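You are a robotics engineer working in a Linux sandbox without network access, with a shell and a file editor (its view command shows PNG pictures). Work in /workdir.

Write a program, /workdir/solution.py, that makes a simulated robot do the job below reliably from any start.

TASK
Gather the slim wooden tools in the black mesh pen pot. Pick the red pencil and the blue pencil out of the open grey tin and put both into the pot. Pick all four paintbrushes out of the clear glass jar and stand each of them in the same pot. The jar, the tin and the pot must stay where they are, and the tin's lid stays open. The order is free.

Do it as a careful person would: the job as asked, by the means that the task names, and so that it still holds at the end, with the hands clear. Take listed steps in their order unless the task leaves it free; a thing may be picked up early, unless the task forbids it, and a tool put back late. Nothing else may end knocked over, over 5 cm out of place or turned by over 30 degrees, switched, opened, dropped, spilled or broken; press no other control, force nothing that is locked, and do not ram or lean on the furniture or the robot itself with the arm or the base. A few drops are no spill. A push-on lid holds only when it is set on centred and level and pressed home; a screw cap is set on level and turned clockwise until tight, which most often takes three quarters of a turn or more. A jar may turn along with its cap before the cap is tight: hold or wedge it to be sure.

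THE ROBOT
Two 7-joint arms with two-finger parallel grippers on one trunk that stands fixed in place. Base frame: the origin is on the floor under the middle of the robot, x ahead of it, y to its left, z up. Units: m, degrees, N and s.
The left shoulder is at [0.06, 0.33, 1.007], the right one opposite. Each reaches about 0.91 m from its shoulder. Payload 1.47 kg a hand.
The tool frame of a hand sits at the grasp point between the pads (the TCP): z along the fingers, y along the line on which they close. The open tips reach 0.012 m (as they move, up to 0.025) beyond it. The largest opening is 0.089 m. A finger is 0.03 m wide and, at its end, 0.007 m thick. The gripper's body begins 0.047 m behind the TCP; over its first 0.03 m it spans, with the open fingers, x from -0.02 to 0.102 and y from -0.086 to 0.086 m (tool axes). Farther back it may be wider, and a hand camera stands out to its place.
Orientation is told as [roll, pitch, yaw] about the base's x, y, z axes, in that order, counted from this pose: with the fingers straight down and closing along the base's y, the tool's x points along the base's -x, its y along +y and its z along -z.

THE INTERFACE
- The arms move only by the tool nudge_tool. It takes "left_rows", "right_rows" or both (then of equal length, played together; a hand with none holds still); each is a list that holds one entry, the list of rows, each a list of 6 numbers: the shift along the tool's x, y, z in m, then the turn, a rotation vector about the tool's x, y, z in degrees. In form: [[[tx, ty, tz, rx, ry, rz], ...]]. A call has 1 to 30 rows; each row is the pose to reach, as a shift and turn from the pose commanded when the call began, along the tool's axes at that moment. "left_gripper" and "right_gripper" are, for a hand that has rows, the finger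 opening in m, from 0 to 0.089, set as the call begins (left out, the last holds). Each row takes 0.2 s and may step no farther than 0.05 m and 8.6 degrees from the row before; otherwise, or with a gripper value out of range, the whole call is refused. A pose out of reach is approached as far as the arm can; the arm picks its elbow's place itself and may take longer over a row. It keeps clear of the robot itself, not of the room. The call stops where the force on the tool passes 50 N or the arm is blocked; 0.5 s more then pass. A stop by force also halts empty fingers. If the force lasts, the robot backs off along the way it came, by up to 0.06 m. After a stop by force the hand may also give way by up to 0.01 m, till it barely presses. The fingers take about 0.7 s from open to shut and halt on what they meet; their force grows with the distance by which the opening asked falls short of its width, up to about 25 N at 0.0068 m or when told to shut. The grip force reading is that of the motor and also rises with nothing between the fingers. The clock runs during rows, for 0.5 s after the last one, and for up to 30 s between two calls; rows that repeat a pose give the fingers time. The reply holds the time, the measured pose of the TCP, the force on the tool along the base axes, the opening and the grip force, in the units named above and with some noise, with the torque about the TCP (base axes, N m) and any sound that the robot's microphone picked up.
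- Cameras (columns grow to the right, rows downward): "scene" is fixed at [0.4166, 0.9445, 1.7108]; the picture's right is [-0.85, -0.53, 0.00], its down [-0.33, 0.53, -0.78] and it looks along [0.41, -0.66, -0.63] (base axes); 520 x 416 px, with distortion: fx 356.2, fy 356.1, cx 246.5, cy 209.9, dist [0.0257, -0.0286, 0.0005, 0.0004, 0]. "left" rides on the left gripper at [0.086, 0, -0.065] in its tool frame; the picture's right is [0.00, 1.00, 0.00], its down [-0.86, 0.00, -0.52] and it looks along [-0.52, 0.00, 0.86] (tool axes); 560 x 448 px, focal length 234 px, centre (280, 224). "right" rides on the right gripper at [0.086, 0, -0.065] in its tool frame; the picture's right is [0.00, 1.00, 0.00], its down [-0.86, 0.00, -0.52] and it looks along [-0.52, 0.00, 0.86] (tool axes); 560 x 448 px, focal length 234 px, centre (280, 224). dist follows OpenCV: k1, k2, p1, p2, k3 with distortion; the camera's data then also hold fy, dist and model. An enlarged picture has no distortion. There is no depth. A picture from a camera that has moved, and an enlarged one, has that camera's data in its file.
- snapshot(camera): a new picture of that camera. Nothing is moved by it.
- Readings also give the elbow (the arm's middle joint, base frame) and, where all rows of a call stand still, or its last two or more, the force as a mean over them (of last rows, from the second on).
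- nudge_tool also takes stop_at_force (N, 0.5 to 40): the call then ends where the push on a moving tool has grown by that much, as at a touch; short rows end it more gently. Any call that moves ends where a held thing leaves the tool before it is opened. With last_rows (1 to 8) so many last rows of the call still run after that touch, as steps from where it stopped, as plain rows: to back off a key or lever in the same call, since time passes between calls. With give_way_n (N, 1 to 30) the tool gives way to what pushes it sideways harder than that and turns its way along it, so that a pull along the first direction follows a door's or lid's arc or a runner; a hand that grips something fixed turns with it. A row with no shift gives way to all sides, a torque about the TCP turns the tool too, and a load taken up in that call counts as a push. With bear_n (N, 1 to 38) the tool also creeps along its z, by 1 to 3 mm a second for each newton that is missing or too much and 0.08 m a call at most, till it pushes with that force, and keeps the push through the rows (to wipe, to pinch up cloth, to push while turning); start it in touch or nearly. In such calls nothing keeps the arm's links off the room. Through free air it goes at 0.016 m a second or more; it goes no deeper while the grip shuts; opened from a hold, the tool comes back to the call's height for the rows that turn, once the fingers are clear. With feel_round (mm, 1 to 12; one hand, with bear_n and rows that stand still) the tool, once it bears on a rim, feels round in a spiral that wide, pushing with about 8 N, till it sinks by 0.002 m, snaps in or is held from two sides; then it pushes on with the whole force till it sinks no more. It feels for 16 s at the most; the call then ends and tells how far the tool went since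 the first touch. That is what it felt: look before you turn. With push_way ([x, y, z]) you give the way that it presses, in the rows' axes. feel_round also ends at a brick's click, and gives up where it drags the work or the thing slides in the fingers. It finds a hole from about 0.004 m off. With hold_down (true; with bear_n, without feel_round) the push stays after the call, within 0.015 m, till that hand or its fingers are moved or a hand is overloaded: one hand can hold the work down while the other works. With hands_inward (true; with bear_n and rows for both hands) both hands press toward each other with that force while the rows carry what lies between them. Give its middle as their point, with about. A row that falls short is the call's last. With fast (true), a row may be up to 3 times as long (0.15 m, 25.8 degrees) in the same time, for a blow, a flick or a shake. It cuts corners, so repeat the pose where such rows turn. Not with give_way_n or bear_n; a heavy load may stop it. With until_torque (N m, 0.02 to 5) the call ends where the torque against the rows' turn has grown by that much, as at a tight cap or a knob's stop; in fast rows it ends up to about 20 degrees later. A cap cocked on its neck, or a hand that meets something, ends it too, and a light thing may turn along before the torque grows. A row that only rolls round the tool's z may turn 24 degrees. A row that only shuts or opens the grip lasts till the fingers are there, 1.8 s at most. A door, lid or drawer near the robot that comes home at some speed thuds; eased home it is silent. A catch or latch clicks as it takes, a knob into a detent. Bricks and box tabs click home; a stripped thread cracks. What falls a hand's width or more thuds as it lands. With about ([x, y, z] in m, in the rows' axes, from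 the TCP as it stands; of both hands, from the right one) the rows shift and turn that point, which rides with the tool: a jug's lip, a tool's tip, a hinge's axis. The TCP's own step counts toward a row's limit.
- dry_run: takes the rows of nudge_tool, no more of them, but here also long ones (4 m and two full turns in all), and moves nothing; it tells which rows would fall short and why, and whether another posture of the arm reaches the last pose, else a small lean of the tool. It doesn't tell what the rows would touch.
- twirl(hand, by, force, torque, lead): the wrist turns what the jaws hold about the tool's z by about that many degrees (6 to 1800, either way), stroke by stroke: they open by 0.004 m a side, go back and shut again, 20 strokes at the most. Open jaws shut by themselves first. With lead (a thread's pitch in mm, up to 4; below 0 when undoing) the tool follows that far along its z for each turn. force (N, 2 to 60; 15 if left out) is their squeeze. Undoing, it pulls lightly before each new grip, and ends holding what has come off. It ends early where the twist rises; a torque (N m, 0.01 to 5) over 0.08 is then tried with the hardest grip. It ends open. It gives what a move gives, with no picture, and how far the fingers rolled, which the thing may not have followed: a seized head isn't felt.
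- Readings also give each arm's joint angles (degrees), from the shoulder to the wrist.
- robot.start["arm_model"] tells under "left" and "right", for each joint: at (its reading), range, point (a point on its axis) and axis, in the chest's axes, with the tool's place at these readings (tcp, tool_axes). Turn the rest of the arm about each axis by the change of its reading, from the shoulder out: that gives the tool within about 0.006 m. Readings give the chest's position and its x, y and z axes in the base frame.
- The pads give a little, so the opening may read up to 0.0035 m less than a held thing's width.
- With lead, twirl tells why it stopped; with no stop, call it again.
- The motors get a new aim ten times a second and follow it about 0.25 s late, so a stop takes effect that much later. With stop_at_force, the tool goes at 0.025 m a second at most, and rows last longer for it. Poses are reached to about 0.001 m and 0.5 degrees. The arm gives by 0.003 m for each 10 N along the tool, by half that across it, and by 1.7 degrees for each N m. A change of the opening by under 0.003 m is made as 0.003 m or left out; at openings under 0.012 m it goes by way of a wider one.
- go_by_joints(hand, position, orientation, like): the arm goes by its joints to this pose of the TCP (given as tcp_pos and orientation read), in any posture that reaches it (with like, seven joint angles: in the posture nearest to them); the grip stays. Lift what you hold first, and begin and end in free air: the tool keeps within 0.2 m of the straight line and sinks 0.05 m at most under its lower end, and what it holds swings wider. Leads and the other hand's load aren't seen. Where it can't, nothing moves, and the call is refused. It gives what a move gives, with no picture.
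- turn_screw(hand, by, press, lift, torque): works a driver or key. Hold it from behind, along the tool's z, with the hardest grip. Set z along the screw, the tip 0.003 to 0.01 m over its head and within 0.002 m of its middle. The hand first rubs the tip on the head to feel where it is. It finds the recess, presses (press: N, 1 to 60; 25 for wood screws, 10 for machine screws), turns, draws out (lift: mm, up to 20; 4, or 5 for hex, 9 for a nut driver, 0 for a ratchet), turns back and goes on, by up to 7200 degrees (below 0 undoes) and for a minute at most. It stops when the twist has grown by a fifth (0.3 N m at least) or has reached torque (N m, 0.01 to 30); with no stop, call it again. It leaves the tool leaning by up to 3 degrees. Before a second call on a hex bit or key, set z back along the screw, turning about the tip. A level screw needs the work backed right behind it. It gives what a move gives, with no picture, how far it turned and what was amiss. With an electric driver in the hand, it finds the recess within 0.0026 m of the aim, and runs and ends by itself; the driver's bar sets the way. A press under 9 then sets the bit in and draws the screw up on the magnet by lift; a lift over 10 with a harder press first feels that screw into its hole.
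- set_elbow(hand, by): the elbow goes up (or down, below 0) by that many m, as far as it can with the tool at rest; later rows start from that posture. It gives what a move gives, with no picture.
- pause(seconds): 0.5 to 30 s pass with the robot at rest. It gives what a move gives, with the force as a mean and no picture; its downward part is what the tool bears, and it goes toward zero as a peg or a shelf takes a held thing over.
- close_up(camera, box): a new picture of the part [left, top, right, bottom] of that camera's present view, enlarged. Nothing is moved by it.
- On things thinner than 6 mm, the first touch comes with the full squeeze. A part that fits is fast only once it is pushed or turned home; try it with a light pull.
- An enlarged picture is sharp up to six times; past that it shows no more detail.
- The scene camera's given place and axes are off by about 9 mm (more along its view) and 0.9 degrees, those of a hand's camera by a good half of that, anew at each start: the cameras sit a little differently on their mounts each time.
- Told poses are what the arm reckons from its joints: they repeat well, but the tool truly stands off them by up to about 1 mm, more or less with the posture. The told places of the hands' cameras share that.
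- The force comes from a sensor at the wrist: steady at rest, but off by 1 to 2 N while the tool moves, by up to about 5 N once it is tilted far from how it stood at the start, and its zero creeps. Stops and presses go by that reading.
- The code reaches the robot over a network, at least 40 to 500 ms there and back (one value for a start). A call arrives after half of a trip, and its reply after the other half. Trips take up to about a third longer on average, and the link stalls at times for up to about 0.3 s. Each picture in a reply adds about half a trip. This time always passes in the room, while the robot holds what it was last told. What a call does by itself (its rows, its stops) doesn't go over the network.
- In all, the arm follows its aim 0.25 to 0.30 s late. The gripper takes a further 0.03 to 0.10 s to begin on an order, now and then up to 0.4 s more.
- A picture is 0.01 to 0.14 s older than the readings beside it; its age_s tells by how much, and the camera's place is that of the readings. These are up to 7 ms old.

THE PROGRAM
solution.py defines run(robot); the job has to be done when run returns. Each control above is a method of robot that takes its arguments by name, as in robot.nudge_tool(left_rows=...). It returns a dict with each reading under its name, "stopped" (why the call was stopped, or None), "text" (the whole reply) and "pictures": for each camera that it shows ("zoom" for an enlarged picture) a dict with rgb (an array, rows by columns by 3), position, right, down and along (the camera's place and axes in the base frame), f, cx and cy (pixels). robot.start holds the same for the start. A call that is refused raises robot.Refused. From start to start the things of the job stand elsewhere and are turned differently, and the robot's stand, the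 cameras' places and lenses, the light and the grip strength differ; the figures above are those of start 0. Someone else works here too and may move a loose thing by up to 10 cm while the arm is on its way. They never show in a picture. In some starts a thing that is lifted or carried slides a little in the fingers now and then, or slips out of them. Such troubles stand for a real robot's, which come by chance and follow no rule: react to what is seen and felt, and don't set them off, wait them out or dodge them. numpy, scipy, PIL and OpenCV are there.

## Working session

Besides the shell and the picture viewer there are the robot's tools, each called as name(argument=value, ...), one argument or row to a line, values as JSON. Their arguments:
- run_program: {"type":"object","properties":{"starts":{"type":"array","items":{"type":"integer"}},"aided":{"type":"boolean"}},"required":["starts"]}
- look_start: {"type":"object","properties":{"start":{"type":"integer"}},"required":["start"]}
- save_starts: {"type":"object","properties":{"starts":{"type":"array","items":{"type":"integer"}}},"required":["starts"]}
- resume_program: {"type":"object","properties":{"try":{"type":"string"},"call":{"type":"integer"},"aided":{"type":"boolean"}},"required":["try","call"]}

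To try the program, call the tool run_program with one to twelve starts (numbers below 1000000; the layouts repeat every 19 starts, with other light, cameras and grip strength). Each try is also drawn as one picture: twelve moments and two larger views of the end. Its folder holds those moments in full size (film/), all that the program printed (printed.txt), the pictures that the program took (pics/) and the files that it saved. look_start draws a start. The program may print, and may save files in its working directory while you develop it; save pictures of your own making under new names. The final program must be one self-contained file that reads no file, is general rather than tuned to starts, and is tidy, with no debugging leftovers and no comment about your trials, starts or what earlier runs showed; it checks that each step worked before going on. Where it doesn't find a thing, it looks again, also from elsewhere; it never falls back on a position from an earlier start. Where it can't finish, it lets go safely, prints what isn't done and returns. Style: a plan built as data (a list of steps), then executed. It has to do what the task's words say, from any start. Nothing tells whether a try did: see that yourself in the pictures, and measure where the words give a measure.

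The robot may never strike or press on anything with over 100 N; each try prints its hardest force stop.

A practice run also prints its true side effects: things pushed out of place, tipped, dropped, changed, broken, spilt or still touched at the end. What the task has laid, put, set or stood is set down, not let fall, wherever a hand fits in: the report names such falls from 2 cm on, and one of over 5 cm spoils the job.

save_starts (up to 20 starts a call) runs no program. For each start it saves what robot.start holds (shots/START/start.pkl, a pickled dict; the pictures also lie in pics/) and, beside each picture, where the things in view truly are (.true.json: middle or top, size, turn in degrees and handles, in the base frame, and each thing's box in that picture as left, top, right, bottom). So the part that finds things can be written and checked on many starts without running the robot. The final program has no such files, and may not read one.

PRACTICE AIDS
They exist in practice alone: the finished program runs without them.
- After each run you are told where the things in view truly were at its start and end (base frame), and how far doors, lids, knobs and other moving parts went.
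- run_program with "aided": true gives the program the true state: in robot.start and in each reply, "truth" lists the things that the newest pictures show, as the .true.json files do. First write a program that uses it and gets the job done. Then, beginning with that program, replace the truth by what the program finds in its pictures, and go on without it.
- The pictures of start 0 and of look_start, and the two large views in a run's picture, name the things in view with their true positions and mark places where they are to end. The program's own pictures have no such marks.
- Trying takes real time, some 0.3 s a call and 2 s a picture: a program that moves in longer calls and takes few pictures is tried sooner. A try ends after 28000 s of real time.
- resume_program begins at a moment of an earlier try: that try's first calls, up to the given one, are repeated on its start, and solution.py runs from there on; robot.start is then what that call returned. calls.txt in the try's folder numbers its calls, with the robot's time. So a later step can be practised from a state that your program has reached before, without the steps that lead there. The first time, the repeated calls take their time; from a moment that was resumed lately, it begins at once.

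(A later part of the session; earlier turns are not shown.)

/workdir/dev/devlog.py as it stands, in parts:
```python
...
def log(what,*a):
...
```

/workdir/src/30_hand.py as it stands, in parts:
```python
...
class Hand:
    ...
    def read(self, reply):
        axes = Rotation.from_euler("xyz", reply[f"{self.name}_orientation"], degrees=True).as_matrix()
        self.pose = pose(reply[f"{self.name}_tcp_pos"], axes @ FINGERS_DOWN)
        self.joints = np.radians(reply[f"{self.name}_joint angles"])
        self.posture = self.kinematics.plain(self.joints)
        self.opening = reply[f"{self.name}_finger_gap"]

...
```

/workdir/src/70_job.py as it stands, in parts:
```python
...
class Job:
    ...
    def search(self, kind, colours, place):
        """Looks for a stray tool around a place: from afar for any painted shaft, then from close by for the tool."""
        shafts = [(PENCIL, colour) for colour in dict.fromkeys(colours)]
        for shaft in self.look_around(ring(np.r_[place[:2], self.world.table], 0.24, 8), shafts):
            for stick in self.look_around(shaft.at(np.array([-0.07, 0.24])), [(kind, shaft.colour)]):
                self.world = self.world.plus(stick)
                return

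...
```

run_program(
  starts=[18,20,24,30,31,34,35,36,86,87,92,93],
  aided=true,
)

```text
start 18: the program ran to its end; ended at 1378 s after 622 calls; force stops 0; side effects: none; picture: runs/033_start18/film.png
truly, at the start (base frame, m): art brush middle [0.631, -0.23, 0.926], turned -72.0 degrees; pen pot top [0.671, 0.062, 0.804], turned 151.0 degrees; display stand middle [1.22, 0.599, 0.935], turned 87.0 degrees; art brush middle [0.642, -0.224, 0.926], turned -40.0 degrees; art brush middle [0.647, -0.207, 0.926], turned 7.0 degrees; art brush middle [0.64, -0.197, 0.924], turned 4.0 degrees; pencil middle [0.622, 0.27, 0.806], turned -90.0 degrees; pencil middle [0.588, 0.27, 0.806], turned -90.0 degrees; cash tin lid middle [0.706, 0.27, 0.924], turned to 105.0 degrees (shut 0.0, open 105.0); cash tin middle [0.622, 0.27, 0.829], turned -90.0 degrees; pen pot middle [0.671, 0.062, 0.849], turned 151.0 degrees; brush jar middle [0.625, -0.21, 0.875], turned -90.0 degrees
truly, at the end (base frame, m): art brush middle [0.688, 0.086, 0.9], turned 29.0 degrees; pen pot top [0.671, 0.062, 0.804], turned 151.0 degrees; display stand middle [1.22, 0.599, 0.935], turned 87.0 degrees; art brush middle [0.701, 0.064, 0.897], turned 16.0 degrees; art brush middle [0.702, 0.047, 0.902], turned 11.0 degrees; art brush middle [0.702, 0.056, 0.899], turned 11.0 degrees; pencil middle [0.686, 0.067, 0.876], turned 20.0 degrees; pencil middle [0.685, 0.08, 0.879], turned 8.0 degrees; cash tin lid middle [0.706, 0.27, 0.924], turned to 105.0 degrees (shut 0.0, open 105.0); brush jar middle [0.625, -0.21, 0.875], turned -90.0 degrees; cash tin middle [0.622, 0.27, 0.829], turned -90.0 degrees
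truly, parts that move: cash tin lid turns from 0 (shut) to 105 (open) degrees: 105 at the start, 105 to 105 on the way, 105 at the end; tag topper punch lever turns from 0 (shut) to 11 (open) degrees: -0 at the start, -0 to -0 on the way, -0 at the end
Setback in trying to stand the first paintbrush in the pot: the right hand did not get there (slipped)
Setback in trying to stand the first paintbrush in the pot: the black brush slipped out
Setback in trying to stand the second paintbrush in the pot: the right hand did not get there (slipped)
Setback in trying to stand the third paintbrush in the pot: the right hand did not get there (slipped)
Setback in trying to stand the fourth paintbrush in the pot: there was no room to take the red brush

start 20: the program ran to its end; ended at 884 s after 388 calls; force stops 0; side effects: none; picture: runs/033_start20/film.png
truly, at the start (base frame, m): art brush middle [0.631, -0.23, 0.926], turned -72.0 degrees; pen pot top [0.556, 0.093, 0.804], turned -180.0 degrees; display stand middle [1.253, 0.605, 0.935], turned -90.0 degrees; art brush middle [0.642, -0.224, 0.926], turned -40.0 degrees; art brush middle [0.647, -0.207, 0.926], turned 7.0 degrees; art brush middle [0.64, -0.197, 0.924], turned 4.0 degrees; pencil middle [0.622, 0.27, 0.806], turned -90.0 degrees; pencil middle [0.588, 0.27, 0.806], turned -90.0 degrees; brush jar middle [0.625, -0.21, 0.875], turned -90.0 degrees; pen pot middle [0.556, 0.093, 0.849], turned -180.0 degrees; cash tin lid middle [0.706, 0.27, 0.924], turned to 105.0 degrees (shut 0.0, open 105.0); cash tin middle [0.622, 0.27, 0.829], turned -90.0 degrees
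truly, at the end (base frame, m): art brush middle [0.586, 0.088, 0.896], turned -7.0 degrees; pen pot top [0.556, 0.093, 0.804], turned -180.0 degrees; display stand middle [1.253, 0.605, 0.935], turned -90.0 degrees; art brush middle [0.584, 0.08, 0.898], turned -10.0 degrees; art brush middle [0.58, 0.071, 0.9], turned -11.0 degrees; art brush middle [0.576, 0.066, 0.903], turned -20.0 degrees; pencil middle [0.573, 0.095, 0.876], turned -3.0 degrees; pencil middle [0.573, 0.104, 0.878], turned -7.0 degrees; cash tin lid middle [0.706, 0.27, 0.924], turned to 105.0 degrees (shut 0.0, open 105.0); brush jar middle [0.625, -0.21, 0.875], turned -90.0 degrees; cash tin middle [0.622, 0.27, 0.829], turned -90.0 degrees
truly, parts that move: cash tin lid turns from 0 (shut) to 105 (open) degrees: 105 at the start, 105 to 105 on the way, 105 at the end; tag topper punch lever turns from 0 (shut) to 11 (open) degrees: -0 at the start, -0 to -0 on the way, -0 at the end
Setback in trying to put the first pencil into the pot: the left hand did not get there (slipped)
Setback in trying to put the second pencil into the pot: the left hand did not get there (slipped)
Setback in trying to put the second pencil into the pot: the red pencil slipped out
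Setback in trying to stand the first paintbrush in the pot: the red brush slipped out

start 24: the program ran to its end; ended at 2093 s after 964 calls; force stops 0; side effects: jar of brushes tipped; jar of brushes was pushed out of place; jar of brushes art brush2 was dropped, not set down; picture: runs/033_start24/film.png
truly, at the start (base frame, m): art brush middle [0.631, -0.23, 0.926], turned -72.0 degrees; pen pot top [0.634, -0.064, 0.804], turned 83.0 degrees; display stand middle [1.235, 0.604, 0.935], turned 95.0 degrees; art brush middle [0.642, -0.224, 0.926], turned -40.0 degrees; art brush middle [0.647, -0.207, 0.926], turned 7.0 degrees; art brush middle [0.64, -0.197, 0.924], turned 4.0 degrees; pencil middle [0.622, 0.27, 0.806], turned -90.0 degrees; pencil middle [0.588, 0.27, 0.806], turned -90.0 degrees; cash tin lid middle [0.706, 0.27, 0.924], turned to 105.0 degrees (shut 0.0, open 105.0)
truly, at the end (base frame, m): art brush middle [0.666, -0.062, 0.901], turned -31.0 degrees; pen pot top [0.634, -0.062, 0.804], turned 83.0 degrees; display stand middle [1.235, 0.604, 0.935], turned 95.0 degrees; art brush middle [0.8, -0.203, 0.805], turned 6.0 degrees; art brush middle [0.656, -0.083, 0.898], turned -28.0 degrees; art brush middle [0.65, -0.081, 0.903], turned -27.0 degrees; pencil middle [0.651, -0.063, 0.876], turned -27.0 degrees; pencil middle [0.648, -0.07, 0.876], turned -27.0 degrees; cash tin lid middle [0.706, 0.27, 0.924], turned to 105.0 degrees (shut 0.0, open 105.0); cash tin middle [0.622, 0.27, 0.829], turned -90.0 degrees
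truly, parts that move: cash tin lid turns from 0 (shut) to 105 (open) degrees: 105 at the start, 105 to 105 on the way, 105 at the end; tag topper punch lever turns from 0 (shut) to 11 (open) degrees: -0 at the start, -0 to -0 on the way, -0 at the end
Setback in trying to put the first pencil into the pot: the blue pencil slipped out
Setback in trying to stand the first paintbrush in the pot: the right hand did not get there (slipped)
Setback in trying to stand the first paintbrush in the pot: the right hand did not get there (slipped)
Setback in trying to stand the third paintbrush in the pot: the right hand did not get there (slipped)
Setback in trying to stand the third paintbrush in the pot: the pot or the held tool has moved
Setback in trying to stand the fourth paintbrush in the pot: the jar is not where it was
Setback in trying to stand the fourth paintbrush in the pot: the jar is not where it was
Setback in trying to stand the fourth paintbrush in the pot: the jar is not where it was
Setback in trying to stand the fourth paintbrush in the pot: the jar is not where it was
Setback in trying to stand the fourth paintbrush in the pot: the jar is not where it was
Setback in trying to stand the fourth paintbrush in the pot: the jar is not where it was
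Setback in trying to stand the fourth paintbrush in the pot: the jar is not where it was
Setback in trying to stand the fourth paintbrush in the pot: the jar is not where it was
Setback in trying to stand the fourth paintbrush in the pot: the jar is not where it was
Setback in trying to stand the fourth paintbrush in the pot: the jar is not where it was
Setback in trying to stand the fourth paintbrush in the pot: the jar is not where it was
Setback in trying to stand the fourth paintbrush in the pot: the jar is not where it was
Setback in trying to stand the fourth paintbrush in the pot: the jar is not where it was
Setback in trying to stand the fourth paintbrush in the pot: the jar is not where it was
Setback in trying to stand the fourth paintbrush in the pot: the jar is not where it was
Setback in trying to stand the fourth paintbrush in the pot: the jar is not where it was
Not done: stand the fourth paintbrush in the pot

start 30: the program ran to its end; ended at 1263 s after 526 calls; force stops 0; side effects: none; picture: runs/033_start30/film.png
truly, at the start (base frame, m): art brush middle [0.581, -0.23, 0.926], turned -72.0 degrees; pen pot top [0.547, 0.039, 0.804], turned -68.0 degrees; display stand middle [1.169, 0.624, 0.935], turned 92.0 degrees; art brush middle [0.592, -0.224, 0.926], turned -40.0 degrees; art brush middle [0.597, -0.207, 0.926], turned 7.0 degrees; art brush middle [0.59, -0.197, 0.924], turned 4.0 degrees; pencil middle [0.572, 0.27, 0.806], turned -90.0 degrees; pencil middle [0.538, 0.27, 0.806], turned -90.0 degrees; pen pot middle [0.547, 0.039, 0.849], turned -68.0 degrees; cash tin lid middle [0.656, 0.27, 0.924], turned to 105.0 degrees (shut 0.0, open 105.0); cash tin middle [0.572, 0.27, 0.829], turned -90.0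 degrees
truly, at the end (base frame, m): art brush middle [0.577, 0.032, 0.898], turned -1.0 degrees; display stand middle [1.169, 0.624, 0.935], turned 92.0 degrees; art brush middle [0.571, 0.061, 0.902], turned 11.0 degrees; art brush middle [0.574, 0.024, 0.9], turned -2.0 degrees; art brush middle [0.576, 0.055, 0.898], turned 4.0 degrees; pencil middle [0.563, 0.038, 0.876], turned 4.0 degrees; pencil middle [0.563, 0.045, 0.876], turned 3.0 degrees; cash tin lid middle [0.656, 0.27, 0.924], turned to 105.0 degrees (shut 0.0, open 105.0); brush jar middle [0.575, -0.21, 0.875], turned -90.0 degrees; cash tin middle [0.572, 0.27, 0.829], turned -90.0 degrees
truly, parts that move: cash tin lid turns from 0 (shut) to 105 (open) degrees: 105 at the start, 105 to 105 on the way, 105 at the end; tag topper punch lever turns from 0 (shut) to 11 (open) degrees: -0 at the start, -0 to -0 on the way, -0 at the end
Setback in trying to put the first pencil into the pot: the blue pencil slipped out
Setback in trying to put the second pencil into the pot: the left hand did not get there (slipped)
Setback in trying to stand the second paintbrush in the pot: the right hand did not get there (slipped)
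Setback in trying to stand the third paintbrush in the pot: the right hand did not get there (slipped)
Setback in trying to stand the fourth paintbrush in the pot: there was no room to take the black brush
Setback in trying to stand the fourth paintbrush in the pot: there is no clear way for the left hand

start 31: the program ran to its end; ended at 1172 s after 484 calls; force stops 0; side effects: none; picture: runs/033_start31/film.png
truly, at the start (base frame, m): art brush middle [0.631, -0.23, 0.926], turned -72.0 degrees; pen pot top [0.696, -0.087, 0.804], turned 100.0 degrees; display stand middle [1.253, 0.605, 0.935], turned -90.0 degrees; art brush middle [0.642, -0.224, 0.926], turned -40.0 degrees; art brush middle [0.647, -0.207, 0.926], turned 7.0 degrees; art brush middle [0.64, -0.197, 0.924], turned 4.0 degrees; pencil middle [0.622, 0.27, 0.806], turned -90.0 degrees; pencil middle [0.588, 0.27, 0.806], turned -90.0 degrees
truly, at the end (base frame, m): art brush middle [0.703, -0.118, 0.899], turned -52.0 degrees; pen pot top [0.696, -0.087, 0.804], turned 100.0 degrees; display stand middle [1.253, 0.605, 0.935], turned -90.0 degrees; art brush middle [0.711, -0.061, 0.897], turned 63.0 degrees; art brush middle [0.696, -0.12, 0.901], turned -55.0 degrees; art brush middle [0.683, -0.116, 0.898], turned -96.0 degrees; pencil middle [0.715, -0.095, 0.878], turned -65.0 degrees; pencil middle [0.702, -0.103, 0.877], turned -51.0 degrees; cash tin lid middle [0.706, 0.27, 0.924], turned to 105.0 degrees (shut 0.0, open 105.0); brush jar middle [0.625, -0.21, 0.875], turned -90.0 degrees; cash tin middle [0.622, 0.27, 0.829], turned -90.0 degrees
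truly, parts that move: cash tin lid turns from 0 (shut) to 105 (open) degrees: 105 at the start, 105 to 105 on the way, 105 at the end; tag topper punch lever turns from 0 (shut) to 11 (open) degrees: -0 at the start, -0 to -0 on the way, -0 at the end
Setback in trying to put the first pencil into the pot: the left hand did not get there (slipped)
Setback in trying to stand the first paintbrush in the pot: the right hand did not get there (slipped)
Setback in trying to stand the first paintbrush in the pot: the right hand did not get there (slipped)
Setback in trying to stand the second paintbrush in the pot: the right hand did not get there (slipped)

start 34: the program ran to its end; ended at 1105 s after 449 calls; force stops 0; side effects: none; picture: runs/033_start34/film.png
truly, at the start (base frame, m): art brush middle [0.631, -0.23, 0.926], turned -72.0 degrees; pen pot top [0.628, 0.108, 0.804], turned 155.0 degrees; display stand middle [1.253, 0.605, 0.935], turned -90.0 degrees; art brush middle [0.642, -0.224, 0.926], turned -40.0 degrees; art brush middle [0.647, -0.207, 0.926], turned 7.0 degrees; art brush middle [0.64, -0.197, 0.924], turned 4.0 degrees; pencil middle [0.622, 0.27, 0.806], turned -90.0 degrees; pencil middle [0.588, 0.27, 0.806], turned -90.0 degrees; pen pot middle [0.628, 0.108, 0.849], turned 155.0 degrees; cash tin lid middle [0.706, 0.27, 0.924], turned to 105.0 degrees (shut 0.0, open 105.0); cash tin middle [0.622, 0.27, 0.829], turned -90.0 degrees
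truly, at the end (base frame, m): art brush middle [0.652, 0.129, 0.898], turned 21.0 degrees; pen pot top [0.628, 0.108, 0.804], turned 155.0 degrees; display stand middle [1.253, 0.605, 0.935], turned -90.0 degrees; art brush middle [0.644, 0.136, 0.901], turned 27.0 degrees; art brush middle [0.659, 0.099, 0.9], turned 10.0 degrees; art brush middle [0.658, 0.108, 0.898], turned 17.0 degrees; pencil middle [0.644, 0.11, 0.876], turned 20.0 degrees; pencil middle [0.642, 0.117, 0.876], turned 20.0 degrees; cash tin lid middle [0.706, 0.27, 0.924], turned to 105.0 degrees (shut 0.0, open 105.0); brush jar middle [0.625, -0.21, 0.875], turned -90.0 degrees; cash tin middle [0.622, 0.27, 0.829], turned -90.0 degrees
truly, parts that move: cash tin lid turns from 0 (shut) to 105 (open) degrees: 105 at the start, 105 to 105 on the way, 105 at the end; tag topper punch lever turns from 0 (shut) to 11 (open) degrees: -0 at the start, -0 to -0 on the way, -0 at the end; press crank turns from 0 (shut) to 1260 (open) degrees: 0 at the start, 0 to 0 on the way, 0 at the end
Setback in trying to stand the second paintbrush in the pot: the right hand did not get there (slipped)
Setback in trying to stand the second paintbrush in the pot: the right hand did not get there (slipped)
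Setback in trying to stand the fourth paintbrush in the pot: the right hand did not get there (slipped)

start 35: the program ran to its end; ended at 1602 s after 694 calls; force stops 0; side effects: none; picture: runs/033_start35/film.png
truly, at the start (base frame, m): art brush middle [0.581, -0.18, 0.926], turned -72.0 degrees; pen pot top [0.524, -0.017, 0.804], turned -73.0 degrees; display stand middle [1.167, 0.635, 0.935], turned 89.0 degrees; art brush middle [0.592, -0.174, 0.926], turned -40.0 degrees; art brush middle [0.597, -0.157, 0.926], turned 7.0 degrees; art brush middle [0.59, -0.147, 0.924], turned 4.0 degrees; pencil middle [0.572, 0.32, 0.806], turned -90.0 degrees; pencil middle [0.538, 0.32, 0.806], turned -90.0 degrees; brush jar middle [0.575, -0.16, 0.875], turned -90.0 degrees; pen pot middle [0.524, -0.017, 0.849], turned -73.0 degrees; cash tin lid middle [0.656, 0.32, 0.924], turned to 105.0 degrees (shut 0.0, open 105.0); cash tin middle [0.572, 0.32, 0.829], turned -90.0 degrees
truly, at the end (base frame, m): art brush middle [0.554, -0.016, 0.897], turned -3.0 degrees; pen pot top [0.524, -0.017, 0.804], turned -73.0 degrees; display stand middle [1.167, 0.635, 0.935], turned 89.0 degrees; art brush middle [0.55, 0.0, 0.899], turned 5.0 degrees; art brush middle [0.55, -0.04, 0.902], turned -5.0 degrees; art brush middle [0.553, -0.008, 0.897], turned 1.0 degrees; pencil middle [0.54, -0.024, 0.876], turned -3.0 degrees; pencil middle [0.539, -0.031, 0.878], turned -2.0 degrees; cash tin lid middle [0.656, 0.319, 0.924], turned to 105.0 degrees (shut 0.0, open 105.0); cash tin middle [0.572, 0.32, 0.829], turned -90.0 degrees
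truly, parts that move: cash tin lid turns from 0 (shut) to 105 (open) degrees: 105 at the start, 105 to 105 on the way, 105 at the end; tag topper punch lever turns from 0 (shut) to 11 (open) degrees: -0 at the start, -0 to -0 on the way, -0 at the end
Setback in trying to put the first pencil into the pot: the left hand did not get there (slipped)
Setback in trying to put the second pencil into the pot: the left hand did not get there (slipped)
Setback in trying to put the second pencil into the pot: the left hand did not get there (slipped)
Setback in trying to stand the first paintbrush in the pot: the red brush slipped out
Setback in trying to stand the second paintbrush in the pot: the red brush did not go down into the pot
Setback in trying to stand the second paintbrush in the pot: the pot or the held tool has moved
Setback in trying to stand the second paintbrush in the pot: the red brush did not go down into the pot
Setback in trying to stand the second paintbrush in the pot: the red brush did not go down into the pot
Setback in trying to stand the second paintbrush in the pot: the pot or the held tool has moved
Setback in trying to stand the second paintbrush in the pot: the pot and the held tool are not both seen
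Setback in trying to stand the second paintbrush in the pot: there is no clear way for the left hand
Setback in trying to stand the second paintbrush in the pot: there is no clear way for the left hand
Setback in trying to stand the second paintbrush in the pot: there is no clear way for the left hand

start 36: the program ran to its end; ended at 1190 s after 484 calls; force stops 0; side effects: none; picture: runs/033_start36/film.png
truly, at the start (base frame, m): art brush middle [0.581, -0.23, 0.926], turned -72.0 degrees; pen pot top [0.612, -0.044, 0.804], turned -100.0 degrees; display stand middle [1.203, 0.605, 0.935], turned -90.0 degrees; art brush middle [0.592, -0.224, 0.926], turned -40.0 degrees; art brush middle [0.597, -0.207, 0.926], turned 7.0 degrees; art brush middle [0.59, -0.197, 0.924], turned 4.0 degrees; pencil middle [0.572, 0.27, 0.806], turned -90.0 degrees; pencil middle [0.538, 0.27, 0.806], turned -90.0 degrees; cash tin lid middle [0.656, 0.27, 0.924], turned to 105.0 degrees (shut 0.0, open 105.0); pen pot middle [0.612, -0.044, 0.849], turned -100.0 degrees; cash tin middle [0.572, 0.27, 0.829], turned -90.0 degrees; brush jar middle [0.575, -0.21, 0.875], turned -90.0 degrees
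truly, at the end (base frame, m): art brush middle [0.641, -0.035, 0.897], turned 2.0 degrees; pen pot top [0.612, -0.044, 0.804], turned -100.0 degrees; display stand middle [1.203, 0.605, 0.935], turned -90.0 degrees; art brush middle [0.639, -0.027, 0.898], turned 7.0 degrees; art brush middle [0.635, -0.019, 0.901], turned 16.0 degrees; art brush middle [0.638, -0.064, 0.9], turned -11.0 degrees; pencil middle [0.632, -0.047, 0.879], turned 9.0 degrees; pencil middle [0.624, -0.053, 0.878], turned -10.0 degrees; cash tin lid middle [0.656, 0.27, 0.924], turned to 105.0 degrees (shut 0.0, open 105.0); brush jar middle [0.575, -0.21, 0.875], turned -90.0 degrees; cash tin middle [0.572, 0.27, 0.829], turned -90.0 degrees
truly, parts that move: cash tin lid turns from 0 (shut) to 105 (open) degrees: 105 at the start, 105 to 105 on the way, 105 at the end; tag topper punch lever turns from 0 (shut) to 11 (open) degrees: -0 at the start, -0 to -0 on the way, -0 at the end
Setback in trying to put the second pencil into the pot: the red pencil slipped out
Setback in trying to stand the first paintbrush in the pot: the right hand did not get there (slipped)
Setback in trying to stand the first paintbrush in the pot: the right hand did not get there (slipped)
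Setback in trying to stand the first paintbrush in the pot: the right hand did not get there (slipped)
Setback in trying to stand the first paintbrush in the pot: the red brush has been moved

start 86: the program ran to its end; ended at 2174 s after 910 calls; force stops 0; side effects: jar of brushes art brush1 was dropped, not set down; picture: runs/033_start86/film.png
truly, at the start (base frame, m): art brush middle [0.631, -0.23, 0.926], turned -72.0 degrees; pen pot top [0.747, 0.133, 0.804], turned 175.0 degrees; display stand middle [1.251, 0.586, 0.935], turned -109.0 degrees; art brush middle [0.642, -0.224, 0.926], turned -40.0 degrees; art brush middle [0.647, -0.207, 0.926], turned 7.0 degrees; art brush middle [0.64, -0.197, 0.924], turned 4.0 degrees; pencil middle [0.622, 0.27, 0.806], turned -90.0 degrees; pencil middle [0.588, 0.27, 0.806], turned -90.0 degrees; cash tin lid middle [0.706, 0.27, 0.924], turned to 105.0 degrees (shut 0.0, open 105.0); cash tin middle [0.622, 0.27, 0.829], turned -90.0 degrees; brush jar middle [0.625, -0.21, 0.875], turned -90.0 degrees
truly, at the end (base frame, m): art brush middle [0.898, 0.134, 0.804], turned 28.0 degrees; pen pot top [0.747, 0.133, 0.804], turned 175.0 degrees; display stand middle [1.251, 0.586, 0.935], turned -109.0 degrees; art brush middle [0.777, 0.122, 0.899], turned 9.0 degrees; art brush middle [0.778, 0.13, 0.897], turned 13.0 degrees; art brush middle [0.773, 0.152, 0.899], turned 11.0 degrees; pencil middle [0.763, 0.135, 0.876], turned 12.0 degrees; pencil middle [0.762, 0.143, 0.876], turned 11.0 degrees; cash tin lid middle [0.706, 0.27, 0.924], turned to 105.0 degrees (shut 0.0, open 105.0); brush jar middle [0.625, -0.21, 0.875], turned -90.0 degrees; cash tin middle [0.622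, 0.27, 0.829], turned -90.0 degrees
truly, parts that move: cash tin lid turns from 0 (shut) to 105 (open) degrees: 105 at the start, 105 to 105 on the way, 105 at the end; tag topper punch lever turns from 0 (shut) to 11 (open) degrees: -0 at the start, -0 to -0 on the way, -0 at the end
Setback in trying to put the second pencil into the pot: the red pencil slipped out
Setback in trying to stand the first paintbrush in the pot: the right hand did not get there (slipped)
Setback in trying to stand the first paintbrush in the pot: the left hand did not get there (slipped)
Setback in trying to stand the third paintbrush in the pot: the left hand did not get there (slipped)
Setback in trying to stand the fourth paintbrush in the pot: there was no room to take the red brush
Setback in trying to stand the fourth paintbrush in the pot: the result is not seen
Setback in trying to stand the fourth paintbrush in the pot: there was no room to take the red brush
Setback in trying to stand the fourth paintbrush in the pot: there was no room to take the red brush
Setback in trying to stand the fourth paintbrush in the pot: there was no room to take the red brush
Setback in trying to stand the fourth paintbrush in the pot: there was no room to take the red brush
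Setback in trying to stand the fourth paintbrush in the pot: there was no room to take the red brush
Setback in trying to stand the fourth paintbrush in the pot: there was no room to take the red brush
Setback in trying to stand the fourth paintbrush in the pot: there was no room to take the red brush

start 87: the program ran to its end; ended at 1993 s after 827 calls; force stops 0; side effects: jar of brushes art brush4 was dropped, not set down; jar of brushes art brush2 was dropped, not set down; picture: runs/033_start87/film.png
truly, at the start (base frame, m): art brush middle [0.581, -0.23, 0.926], turned -72.0 degrees; pen pot top [0.547, 0.039, 0.804], turned -68.0 degrees; display stand middle [1.169, 0.624, 0.935], turned 92.0 degrees; art brush middle [0.592, -0.224, 0.926], turned -40.0 degrees; art brush middle [0.597, -0.207, 0.926], turned 7.0 degrees; art brush middle [0.59, -0.197, 0.924], turned 4.0 degrees; pencil middle [0.572, 0.27, 0.806], turned -90.0 degrees; pencil middle [0.538, 0.27, 0.806], turned -90.0 degrees; pen pot middle [0.547, 0.039, 0.849], turned -68.0 degrees; cash tin lid middle [0.656, 0.27, 0.924], turned to 105.0 degrees (shut 0.0, open 105.0); cash tin middle [0.572, 0.27, 0.829], turned -90.0 degrees; brush jar middle [0.575, -0.21, 0.875], turned -90.0 degrees
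truly, at the end (base frame, m): art brush middle [0.577, 0.047, 0.896], turned 13.0 degrees; pen pot top [0.547, 0.039, 0.804], turned -68.0 degrees; display stand middle [1.169, 0.624, 0.935], turned 92.0 degrees; art brush middle [0.577, 0.029, 0.899], turned 8.0 degrees; art brush middle [0.577, 0.038, 0.897], turned 9.0 degrees; art brush middle [0.575, 0.022, 0.902], turned 2.0 degrees; pencil middle [0.558, 0.056, 0.878], turned 16.0 degrees; pencil middle [0.561, 0.049, 0.876], turned 17.0 degrees; cash tin lid middle [0.657, 0.27, 0.924], turned to 105.0 degrees (shut 0.0, open 105.0); brush jar middle [0.574, -0.21, 0.875], turned -101.0 degrees; cash tin middle [0.573, 0.27, 0.829], turned -90.0 degrees
truly, parts that move: cash tin lid turns from 0 (shut) to 105 (open) degrees: 105 at the start, 105 to 105 on the way, 105 at the end; tag topper punch lever turns from 0 (shut) to 11 (open) degrees: -0 at the start, -0 to -0 on the way, -0 at the end
Setback in trying to put the first pencil into the pot: the blue pencil has been moved
Setback in trying to put the first pencil into the pot: the left hand did not get there (slipped)
Setback in trying to put the second pencil into the pot: there was no room to take the blue pencil
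Setback in trying to stand the second paintbrush in the pot: the right hand did not get there (stopped in row 20 (right hand): the held thing left the tool; the commanded pose is now the measured one)
Setback in trying to stand the second paintbrush in the pot: the blue brush slipped out
Setback in trying to stand the third paintbrush in the pot: the right hand did not get there (slipped)
Setback in trying to stand the third paintbrush in the pot: the left hand did not get there (slipped)
Setback in trying to stand the fourth paintbrush in the pot: the fingers did not close on the red brush alone
Setback in trying to stand the fourth paintbrush in the pot: there was no room to take the red brush
Setback in trying to stand the fourth paintbrush in the pot: there is no clear way for the right hand
Setback in trying to stand the fourth paintbrush in the pot: there is no clear way for the right hand
Setback in trying to stand the fourth paintbrush in the pot: there is no clear way for the right hand

start 92: the program ran to its end; ended at 3073 s after 1409 calls; force stops 0; side effects: jar of brushes art brush1 on the floor; jar of brushes art brush1 was dropped, not set down; picture: runs/033_start92/film.png
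truly, at the start (base frame, m): art brush middle [0.581, -0.18, 0.926], turned -72.0 degrees; pen pot top [0.524, -0.017, 0.804], turned -73.0 degrees; display stand middle [1.167, 0.635, 0.935], turned 89.0 degrees; art brush middle [0.592, -0.174, 0.926], turned -40.0 degrees; art brush middle [0.597, -0.157, 0.926], turned 7.0 degrees; art brush middle [0.59, -0.147, 0.924], turned 4.0 degrees; pencil middle [0.572, 0.32, 0.806], turned -90.0 degrees; pencil middle [0.538, 0.32, 0.806], turned -90.0 degrees; pen pot middle [0.524, -0.017, 0.849], turned -73.0 degrees; brush jar middle [0.575, -0.16, 0.875], turned -90.0 degrees; cash tin lid middle [0.656, 0.32, 0.924], turned to 105.0 degrees (shut 0.0, open 105.0); cash tin middle [0.572, 0.32, 0.829], turned -90.0 degrees
truly, at the end (base frame, m): art brush middle [0.182, -0.249, 0.003], turned 18.0 degrees; pen pot top [0.524, -0.017, 0.804], turned -73.0 degrees; display stand middle [1.167, 0.635, 0.935], turned 89.0 degrees; art brush middle [0.547, 0.003, 0.898], turned 25.0 degrees; art brush middle [0.543, 0.01, 0.899], turned 30.0 degrees; art brush middle [0.555, -0.018, 0.899], turned 22.0 degrees; pencil middle [0.538, -0.01, 0.876], turned 24.0 degrees; pencil middle [0.542, -0.016, 0.876], turned 24.0 degrees; cash tin lid middle [0.656, 0.32, 0.924], turned to 105.0 degrees (shut 0.0, open 105.0); cash tin middle [0.572, 0.32, 0.829], turned -90.0 degrees
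truly, parts that move: cash tin lid turns from 0 (shut) to 105 (open) degrees: 105 at the start, 105 to 105 on the way, 105 at the end; tag topper punch lever turns from 0 (shut) to 11 (open) degrees: -0 at the start, -0 to -0 on the way, -0 at the end
Setback in trying to put the second pencil into the pot: the left hand did not get there (slipped)
Setback in trying to stand the first paintbrush in the pot: the right hand did not get there (slipped)
Setback in trying to stand the first paintbrush in the pot: the right hand did not get there (slipped)
Setback in trying to stand the first paintbrush in the pot: the black brush slipped out
Setback in trying to stand the fourth paintbrush in the pot: it is not seen
Setback in trying to stand the fourth paintbrush in the pot: it is not seen
Setback in trying to stand the fourth paintbrush in the pot: it is not seen
Setback in trying to stand the fourth paintbrush in the pot: it is not seen
Setback in trying to stand the fourth paintbrush in the pot: it is not seen
Setback in trying to stand the fourth paintbrush in the pot: it is not seen
Setback in trying to stand the fourth paintbrush in the pot: it is not seen
Setback in trying to stand the fourth paintbrush in the pot: it is not seen
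Setback in trying to stand the fourth paintbrush in the pot: it is not seen
Setback in trying to stand the fourth paintbrush in the pot: it is not seen
Setback in trying to stand the fourth paintbrush in the pot: it is not seen
Setback in trying to stand the fourth paintbrush in the pot: it is not seen
Setback in trying to stand the fourth paintbrush in the pot: it is not seen
Setback in trying to stand the fourth paintbrush in the pot: it is not seen
Setback in trying to stand the fourth paintbrush in the pot: it is not seen
Setback in trying to stand the fourth paintbrush in the pot: it is not seen
Not done: stand the fourth paintbrush in the pot

start 93: the program ran to its end; ended at 931 s after 382 calls; force stops 0; side effects: none; picture: runs/033_start93/film.png
truly, at the start (base frame, m): art brush middle [0.581, -0.23, 0.926], turned -72.0 degrees; pen pot top [0.612, -0.044, 0.804], turned -100.0 degrees; display stand middle [1.203, 0.605, 0.935], turned -90.0 degrees; art brush middle [0.592, -0.224, 0.926], turned -40.0 degrees; art brush middle [0.597, -0.207, 0.926], turned 7.0 degrees; art brush middle [0.59, -0.197, 0.924], turned 4.0 degrees; pencil middle [0.572, 0.27, 0.806], turned -90.0 degrees; pencil middle [0.538, 0.27, 0.806], turned -90.0 degrees; cash tin lid middle [0.656, 0.27, 0.924], turned to 105.0 degrees (shut 0.0, open 105.0); cash tin middle [0.572, 0.27, 0.829], turned -90.0 degrees
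truly, at the end (base frame, m): art brush middle [0.642, -0.033, 0.897], turned 6.0 degrees; pen pot top [0.612, -0.044, 0.804], turned -100.0 degrees; display stand middle [1.203, 0.605, 0.935], turned -90.0 degrees; art brush middle [0.641, -0.055, 0.899], turned 2.0 degrees; art brush middle [0.637, -0.026, 0.899], turned 11.0 degrees; art brush middle [0.634, -0.018, 0.901], turned 16.0 degrees; pencil middle [0.629, -0.049, 0.876], turned 5.0 degrees; pencil middle [0.628, -0.042, 0.876], turned 5.0 degrees; cash tin lid middle [0.656, 0.27, 0.924], turned to 105.0 degrees (shut 0.0, open 105.0); brush jar middle [0.575, -0.21, 0.875], turned -90.0 degrees; cash tin middle [0.572, 0.27, 0.829], turned -90.0 degrees
truly, parts that move: cash tin lid turns from 0 (shut) to 105 (open) degrees: 105 at the start, 105 to 105 on the way, 105 at the end; tag topper punch lever turns from 0 (shut) to 11 (open) degrees: -0 at the start, -0 to -0 on the way, -0 at the end
Setback in trying to put the second pencil into the pot: the left hand did not get there (stopped in row 5 (left hand): the held thing left the tool; the commanded pose is now the measured one)
Setback in trying to put the second pencil into the pot: the left hand did not get there (slipped)
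Setback in trying to stand the third paintbrush in the pot: the blue brush slipped out
```

```bash
cd /workdir; awk '/third paintbrush/{f=1} /fourth paintbrush/{f=0} f' runs/033_start24/log.txt | sed -E 's/ (tin|lid|pencil|pot)\[[^]]*\][0-9]*//g; s/ F \[[^]]*\] \[[^]]*\]//' | cut -c1-230 | awk '/FORCED/{g=1} g' | grep -v 'seen in pot' | head -75
```

```text
FORCED SLIP red brush 1.20 foot[623, -201, 840] mid[646, -200, 950] lean 12 to 4
    play r t=833.0 [645, -194, 1019] miss 0.2 0.1 gap 0.0296  
    play r t=835.0 [645, -194, 1019] miss 0.3 0.2 gap 0.0065  
  TROUBLE the right hand did not get there (slipped)
    play r t=841.3 [674, -192, 1158] miss 0.3 0.1 gap 0.0065  
    play l t=843.2 [558, 53, 1136] miss 0.7 0.2 gap 0.0221  
    play l t=846.1 [471, -23, 1112] miss 0.9 0.2 gap 0.0221  
    play l t=850.2 [459, -48, 1104] miss 0.3 0.1 gap 0.0221  
  vessel pot_score [634, -64, 800] 0.43 pic 152
      truth brush[666, -65, 901]58 brush[800, -203, 805]54 brush[655, -86, 898]55 brush[671, -199, 1061]94 jar[625, -210, 875]0
  placing right c=4.9 at [656, -82, 983] head -3 down 53 q=[31, 15, -6, 109, -35, 28, 52] | grip 168.0 slant 36.0 way 1 depth 5.7 | red brush 1.20 foot[619, -90, 807] mid[651, -85, 915] lean 17 to 8 (real 1357)
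    play l t=857.7 [420, 450, 1170] miss 0.7 0.3 gap 0.0221  
    ELBOW 0.02
    play l t=858.9 [420, 450, 1170] miss 0.7 0.1 gap 0.0221  
    play r t=861.5 [674, -79, 1128] miss 0.5 0.3 gap 0.0065  
    play l t=866.2 [513, 149, 1153] miss 0.5 0.3 gap 0.0221  
  load grip 190.5 slant 33.8 way 1 depth 0.8 | red brush 1.11 foot[625, -88, 929] mid[662, -83, 1035] lean 19 to 7 | pot [634, -63, 800] 0.46 pic 154
      truth brush[666, -63, 901]59 brush[800, -203, 805]54 brush[655, -84, 898]55 brush[662, -85, 1032]93 jar[636, -157, 876]39
  TROUBLE the pot or the held tool has moved
    play r t=867.4 [674, -80, 1128] miss 0.4 0.2 gap 0.0065  
    play l t=870.9 [646, 112, 1105] miss 1.1 0.1 gap 0.0221  
    play l t=873.4 [518, 69, 1105] miss 0.4 0.1 gap 0.0221  
    play l t=878.6 [510, 61, 1105] miss 0.5 0.2 gap 0.0221  
  vessel pot_score [634, -62, 800] 0.47 pic 158
      truth brush[666, -63, 901]59 brush[800, -203, 805]54 brush[655, -84, 898]55 brush[663, -85, 1032]93 jar[636, -157, 876]39
  placing right c=5.1 at [660, -100, 1003] head -7 down 56 q=[29, 14, -5, 105, -28, 35, 60] | grip 190.5 slant 33.8 way 1 depth 0.8 | red brush 1.11 foot[606, -70, 807] mid[646, -89, 911] lean 23 to -25 (real 1414)
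    play r t=884.5 [682, -111, 1146] miss 0.9 0.1 gap 0.0065  
    play l t=889.6 [516, 137, 1142] miss 0.1 0.1 gap 0.0221  
    play l t=891.4 [513, 151, 1153] miss 0.4 0.1 gap 0.0221  
  load grip 191.9 slant 33.4 way 1 depth -0.3 | red brush 0.99 foot[627, -81, 950] mid[668, -100, 1053] lean 23 to -25 | pot [635, -64, 800] 0.49 pic 160
      truth brush[666, -63, 901]59 brush[800, -203, 805]54 brush[655, -84, 898]55 brush[668, -100, 1051]85 jar[636, -157, 876]39
    play r t=894.2 [677, -109, 1111] miss 0.8 0.4 gap 0.0065  
  load grip 190.2 slant 33.1 way 1 depth -1.7 | red brush 1.02 foot[623, -79, 915] mid[664, -98, 1018] lean 24 to -25 | pot [634, -64, 800] 0.47 pic 162
      truth brush[666, -63, 901]59 brush[800, -203, 805]54 brush[655, -84, 898]55 brush[663, -98, 1016]85 jar[636, -157, 876]39
    play r t=899.3 [670, -106, 1072] miss 0.8 0.4 gap 0.0065  
    play r t=903.9 [663, -103, 1033] miss 0.7 0.3 gap 0.0065  
    play r t=907.7 [658, -101, 1004] miss 0.6 0.3 gap 0.0065  
  load grip 188.9 slant 34.3 way 1 depth -1.9 | red brush 0.96 foot[610, -73, 807] mid[648, -91, 911] lean 22 to -26 | pot [635, -63, 800] 0.45 pic 164
      truth brush[666, -63, 901]59 brush[800, -203, 805]54 brush[655, -84, 898]55 brush[645, -87, 910]83 jar[634, -161, 877]35
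    play r t=910.0 [658, -101, 1004] miss 0.6 0.1 gap 0.0221  
    play r t=914.3 [607, -94, 1078] miss 1.0 0.1 gap 0.0221  
    play r t=917.5 [539, -166, 1135] miss 1.0 0.3 gap 0.0221  
    play r t=920.4 [467, -77, 1111] miss 0.2 0.3 gap 0.0221  
    play r t=924.3 [460, -50, 1104] miss 0.2 0.2 gap 0.0221  
  vessel pot_score [633, -63, 800] 0.38 pic 168
      truth brush[666, -62, 901]59 brush[800, -203, 805]54 brush[656, -83, 898]55 brush[650, -81, 903]67 jar[635, -157, 876]38
```

```bash
cd /workdir && python3 - <<'E'
import glob,re
rows=[]
for d in sorted(glob.glob('runs/*/log.txt')):
    t=open(d).read()
    if 'FORCED' in t: continue
    g=None
    for l in t.split('\n'):
        m=re.search(r'^\s+grasp .*grip ([\d.]+) slant ([-\d.]+).*depth ([-\d.]+) \| \w+ (\w+)',l)
        if m: g=[float(x) for x in m.groups()[:3]]; k=m.group(4); n=0; continue
        m=re.search(r'^\s+load grip ([\d.]+) slant ([-\d.]+).*depth ([-\d.]+) \| \w+ \w+ ([\d.]+)',l)
        if m and g:
            h=[float(x) for x in m.groups()[:3]]; n+=1
            if n<=2 and (abs(h[0]-g[0])>5 or abs(h[1]-g[1])>4) and int(d[5:8])>=14: print(d[5:-8],k,n,g,h,m.group(4))
            rows.append(n); g=h
print(rows.count(1))
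E
```

```text
014_start19 brush 2 [182.3, 13.5, 2.9] [190.5, 13.7, 3.7] 0.98
014_start19 brush 2 [171.6, 36.2, 6.6] [177.8, 36.3, 7.0] 1.26
014_start23 brush 2 [180.2, 15.1, 2.5] [194.2, 15.4, 4.4] 0.94
014_start23 brush 1 [168.0, 36.0, 5.7] [183.4, 35.8, 8.7] 0.94
014_start23 brush 2 [183.4, 35.8, 8.7] [177.1, 36.1, 8.1] 1.28
014_start25 brush 2 [166.7, 11.3, 4.2] [189.2, 11.4, 4.0] 0.96
014_start25 brush 2 [166.8, 36.2, 7.4] [184.7, 35.7, 6.8] 1.13
014_start26 brush 1 [168.0, 36.0, 5.7] [174.0, 36.0, 5.7] 1.18
014_start27 brush 1 [168.0, 12.0, 1.7] [177.9, 12.0, -0.8] 0.94
014_start27 brush 1 [168.0, 36.0, 5.7] [177.8, 36.6, 5.6] 1.10
014_start28 brush 1 [180.0, 12.0, 3.8] [198.6, 12.0, 4.9] 0.91
014_start28 brush 2 [198.6, 12.0, 4.9] [180.6, 12.0, 4.9] 1.00
014_start28 brush 2 [167.1, 35.7, 6.1] [184.4, 36.6, 8.3] 0.91
014_start29 brush 1 [168.0, 12.0, 1.7] [180.1, 12.1, 2.0] 0.98
014_start29 brush 2 [180.1, 12.1, 2.0] [188.2, 12.3, 0.9] 0.95
014_start32 brush 1 [168.0, 36.0, 5.7] [174.8, 36.9, 7.3] 1.25
014_start33 brush 1 [168.0, 36.0, 5.7] [162.7, 36.3, 2.9] 1.19
027_start57 brush 1 [168.0, 12.0, 3.8] [198.5, 14.5, 3.8] 0.95
027_start57 brush 2 [198.5, 14.5, 3.8] [168.6, 14.6, 4.1] 1.03
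027_start57 brush 2 [169.1, 36.4, 7.6] [176.9, 36.6, 7.2] 1.27
027_start58 brush 1 [168.0, 12.0, 3.8] [181.1, 12.1, 6.0] 0.96
027_start58 brush 1 [180.0, 36.0, 5.7] [181.3, 30.3, 2.2] 1.18
027_start59 brush 2 [168.7, 11.7, 4.5] [181.7, 12.0, 4.2] 1.14
027_start59 brush 1 [168.0, 36.0, 5.7] [180.7, 36.7, 7.2] 0.93
027_start59 brush 2 [180.7, 36.7, 7.2] [167.7, 36.4, 7.1] 1.09
027_start60 brush 1 [168.0, 12.0, 1.7] [178.4, 11.8, -0.0] 1.06
027_start60 brush 2 [178.4, 11.8, -0.0] [167.6, 12.0, 0.5] 1.05
027_start61 brush 2 [171.1, 10.8, 6.0] [181.8, 10.2, 4.6] 0.94
027_start62 brush 1 [168.0, 36.0, 5.7] [177.9, 35.2, 7.4] 1.07
027_start62 brush 2 [177.9, 35.2, 7.4] [171.8, 35.7, 7.5] 1.02
027_start62 brush 1 [168.0, 36.0, 5.7] [179.0, 35.3, 5.7] 1.04
027_start62 brush 2 [179.0, 35.3, 5.7] [170.6, 35.5, 6.7] 1.13
027_start63 brush 2 [168.2, 11.3, 0.6] [181.9, 10.8, -0.6] 0.93
027_start64 brush 2 [169.2, 35.7, 5.7] [189.4, 39.7, 8.5] 0.76
027_start65 brush 1 [168.0, 24.0, 8.2] [182.5, 25.5, 15.5] 0.91
027_start65 brush 2 [182.5, 25.5, 15.5] [169.7, 25.0, 13.5] 0.92
027_start66 brush 2 [166.1, 11.1, 2.3] [172.0, 11.7, 3.7] 1.11
027_start67 brush 1 [168.0, 12.0, 1.7] [179.7, 12.5, 0.3] 0.97
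027_start67 brush 2 [169.5, 36.1, 4.6] [175.4, 36.0, 4.3] 1.22
028_start71 brush 1 [180.0, 36.0, 0.7] [180.6, 29.5, -4.1] 1.07
028_start72 brush 2 [169.2, 36.0, 6.0] [176.4, 35.8, 6.1] 1.06
028_start73 brush 1 [168.0, 36.0, 5.7] [173.4, 35.9, 8.3] 1.13
028_start76 brush 2 [170.0, 34.9, 7.7] [176.7, 35.0, 8.9] 1.19
030_start84 brush 1 [168.0, 36.0, 5.7] [174.7, 36.3, 6.9] 1.05
030_start88 brush 2 [165.0, 35.8, 7.7] [177.8, 35.3, 6.0] 1.13
030_start89 brush 2 [170.3, 35.7, 6.4] [176.3, 35.7, 6.4] 1.22
030_start98 pencil 1 [128.0, 0.0, 3.8] [131.0, 7.3, 1.6] 0.98
032_start114 brush 2 [168.6, 36.2, 5.1] [175.6, 36.1, 5.1] 1.18
032_start118 brush 2 [167.2, 25.1, 4.3] [175.1, 24.9, 4.0] 1.11
462
```

```bash
cd /workdir && awk '/fourth paintbrush/{f=1} f' runs/033_start86/log.txt | grep -vE '^\s+(play|ELBOW|truth|vessel|aim)|seen in pot' | cut -c1-200 | head -60; echo; awk '/fourth paintbrush/{f=1} f' runs/033_start86/log.txt | grep -E 'seen in pot|truth' | tail -8 | cut -c1-250
```

```text
== stand the fourth paintbrush in the pot (real 1771 s, pic 183)
  seen in around red pencil 0.96 foot[706, -132, 802] mid[792, -127, 804] lean 89 to 3
  seen in around red brush 1.17 foot[702, -132, 802] mid[815, -127, 804] lean 89 to 3
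  grasp right c=5.4 at [744, -130, 825] head 3 down 89 q=[17, 62, -1, 45, 0, 72, 14] | grip 42.3 slant 0.0 way 1 depth 4.4 | red brush 1.17 foot[702, -132, 802] mid[815, -127, 804] lean 89 to 3 (real 
  TROUBLE there was no room to take the red brush
  seen in around red pencil 0.91 foot[574, -121, 802] mid[573, -34, 803] lean 89 to 91
  seen in around red brush 1.09 foot[574, -123, 801] mid[573, -11, 804] lean 88 to 91
  grasp right c=2.3 at [572, 44, 825] head 91 down 88 q=[30, 40, 8, 84, -4, 55, -52] | grip 168.0 slant 0.0 way 1 depth 4.4 | red brush 1.09 foot[574, -123, 801] mid[573, -11, 804] lean 88 to 91 (real
  placing right c=6.2 at [773, 136, 968] head 62 down 10 q=[9, 63, 42, 59, 79, 17, -104] | grip 168.0 slant 0.0 way 1 depth 4.4 | red brush 1.09 foot[725, 153, 806] mid[763, 154, 912] lean 20 to 1 (re
  load grip 170.0 slant -0.8 way 1 depth 4.7 | red brush 1.15 foot[745, 151, 949] mid[784, 153, 1055] lean 20 to 3 | pot [743, 133, 799] 0.32 pic 217
  load grip 168.9 slant -1.0 way 1 depth 5.0 | red brush 1.14 foot[738, 154, 913] mid[777, 155, 1019] lean 20 to 2 | pot [747, 130, 799] 0.30 pic 219
  load grip 168.8 slant -11.4 way 1 depth -4.5 | red brush 0.50 foot[716, 133, 814] mid[764, 151, 914] lean 27 to 21 | pot [746, 130, 799] 0.27 pic 221
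  TROUBLE the result is not seen
  seen in around red pencil 0.47 foot[942, 154, 810] mid[866, 114, 805] lean 93 to -152
  seen in around red brush 0.75 foot[800, 79, 800] mid[898, 134, 801] lean 89 to 29
  TROUBLE there was no room to take the red brush
  seen in around red pencil 0.56 foot[804, 81, 800] mid[880, 124, 803] lean 88 to 29
  seen in around red brush 0.77 foot[800, 78, 801] mid[898, 134, 803] lean 89 to 29
  TROUBLE there was no room to take the red brush
  seen in around red pencil 0.53 foot[805, 81, 801] mid[880, 124, 803] lean 88 to 29
  seen in around red brush 0.74 foot[801, 79, 799] mid[899, 134, 802] lean 89 to 29
  TROUBLE there was no room to take the red brush
  seen in around red pencil 0.56 foot[805, 81, 801] mid[880, 123, 803] lean 89 to 29
  seen in around red brush 0.75 foot[802, 79, 800] mid[899, 135, 802] lean 89 to 30
  TROUBLE there was no room to take the red brush
  seen in around red pencil 0.55 foot[804, 81, 801] mid[880, 123, 803] lean 88 to 29
  seen in around red brush 0.77 foot[800, 78, 801] mid[898, 134, 802] lean 89 to 29
  TROUBLE there was no room to take the red brush
  seen in around red pencil 0.53 foot[804, 81, 800] mid[880, 123, 803] lean 88 to 29
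  seen in around red brush 0.73 foot[801, 79, 799] mid[899, 134, 801] lean 89 to 29
  TROUBLE there was no room to take the red brush
  seen in around red pencil 0.56 foot[805, 81, 802] mid[880, 124, 803] lean 89 to 30
  seen in around red brush 0.74 foot[800, 78, 801] mid[898, 134, 802] lean 89 to 29
  TROUBLE there was no room to take the red brush
  seen in around red pencil 0.55 foot[804, 81, 800] mid[879, 123, 803] lean 89 to 29
  seen in around black pencil 0.59 foot[762, 85, 963] mid[730, 106, 886] lean 154 to 147
== take the hands away (real 3103 s, pic 365)
end real 3110 s

  seen in pot black brush 0.82 foot[720, 115, 802] mid[778, 122, 898] lean 32 to 7
  seen in pot red pencil 0.89 foot[714, 131, 806] mid[754, 139, 882] lean 28 to 11
      truth brush[898, 134, 804]72 pot[747, 133, 804] brush[777, 122, 899]87 brush[778, 130, 897]75 brush[773, 152, 899]119 pencil[763, 135, 876]56 pencil[762, 143, 876]65 jar[625, -210, 875]0 pot[747, 133, 849]0 tin[622, 270, 829]0
      truth brush[898, 134, 804]72 pot[747, 133, 804] brush[777, 122, 899]87 brush[778, 130, 897]75 brush[773, 152, 899]119 pencil[763, 135, 876]56 pencil[762, 143, 876]65 jar[625, -210, 875]0 tin[622, 270, 829]0 pot[747, 133, 849]0
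      truth brush[898, 134, 804]72 pot[747, 133, 804] brush[777, 122, 899]87 brush[778, 130, 897]75 brush[773, 152, 899]119 pencil[763, 135, 876]56 pencil[762, 143, 876]65 pot[747, 133, 849]0 tin[622, 270, 829]0 jar[625, -210, 875]0
      truth brush[898, 134, 804]72 pot[747, 133, 804] brush[777, 122, 899]87 brush[778, 130, 897]75 brush[773, 152, 899]119 pencil[763, 135, 876]56 pencil[762, 143, 876]65 pot[747, 133, 849]0 tin[622, 270, 829]0 jar[625, -210, 875]0
      truth brush[898, 134, 804]72 pot[747, 133, 804] brush[777, 122, 899]87 brush[778, 130, 897]75 brush[773, 152, 899]119 pencil[763, 135, 876]56 pencil[762, 143, 876]65 tin[622, 270, 829]0 pot[747, 133, 849]0 jar[625, -210, 875]0
      truth brush[898, 134, 804]72 pot[747, 133, 804] brush[777, 122, 899]87 brush[778, 130, 897]75 brush[773, 152, 899]119 pencil[763, 135, 876]56 pencil[762, 143, 876]65 pot[747, 133, 849]0 tin[622, 270, 829]0 jar[625, -210, 875]0
```

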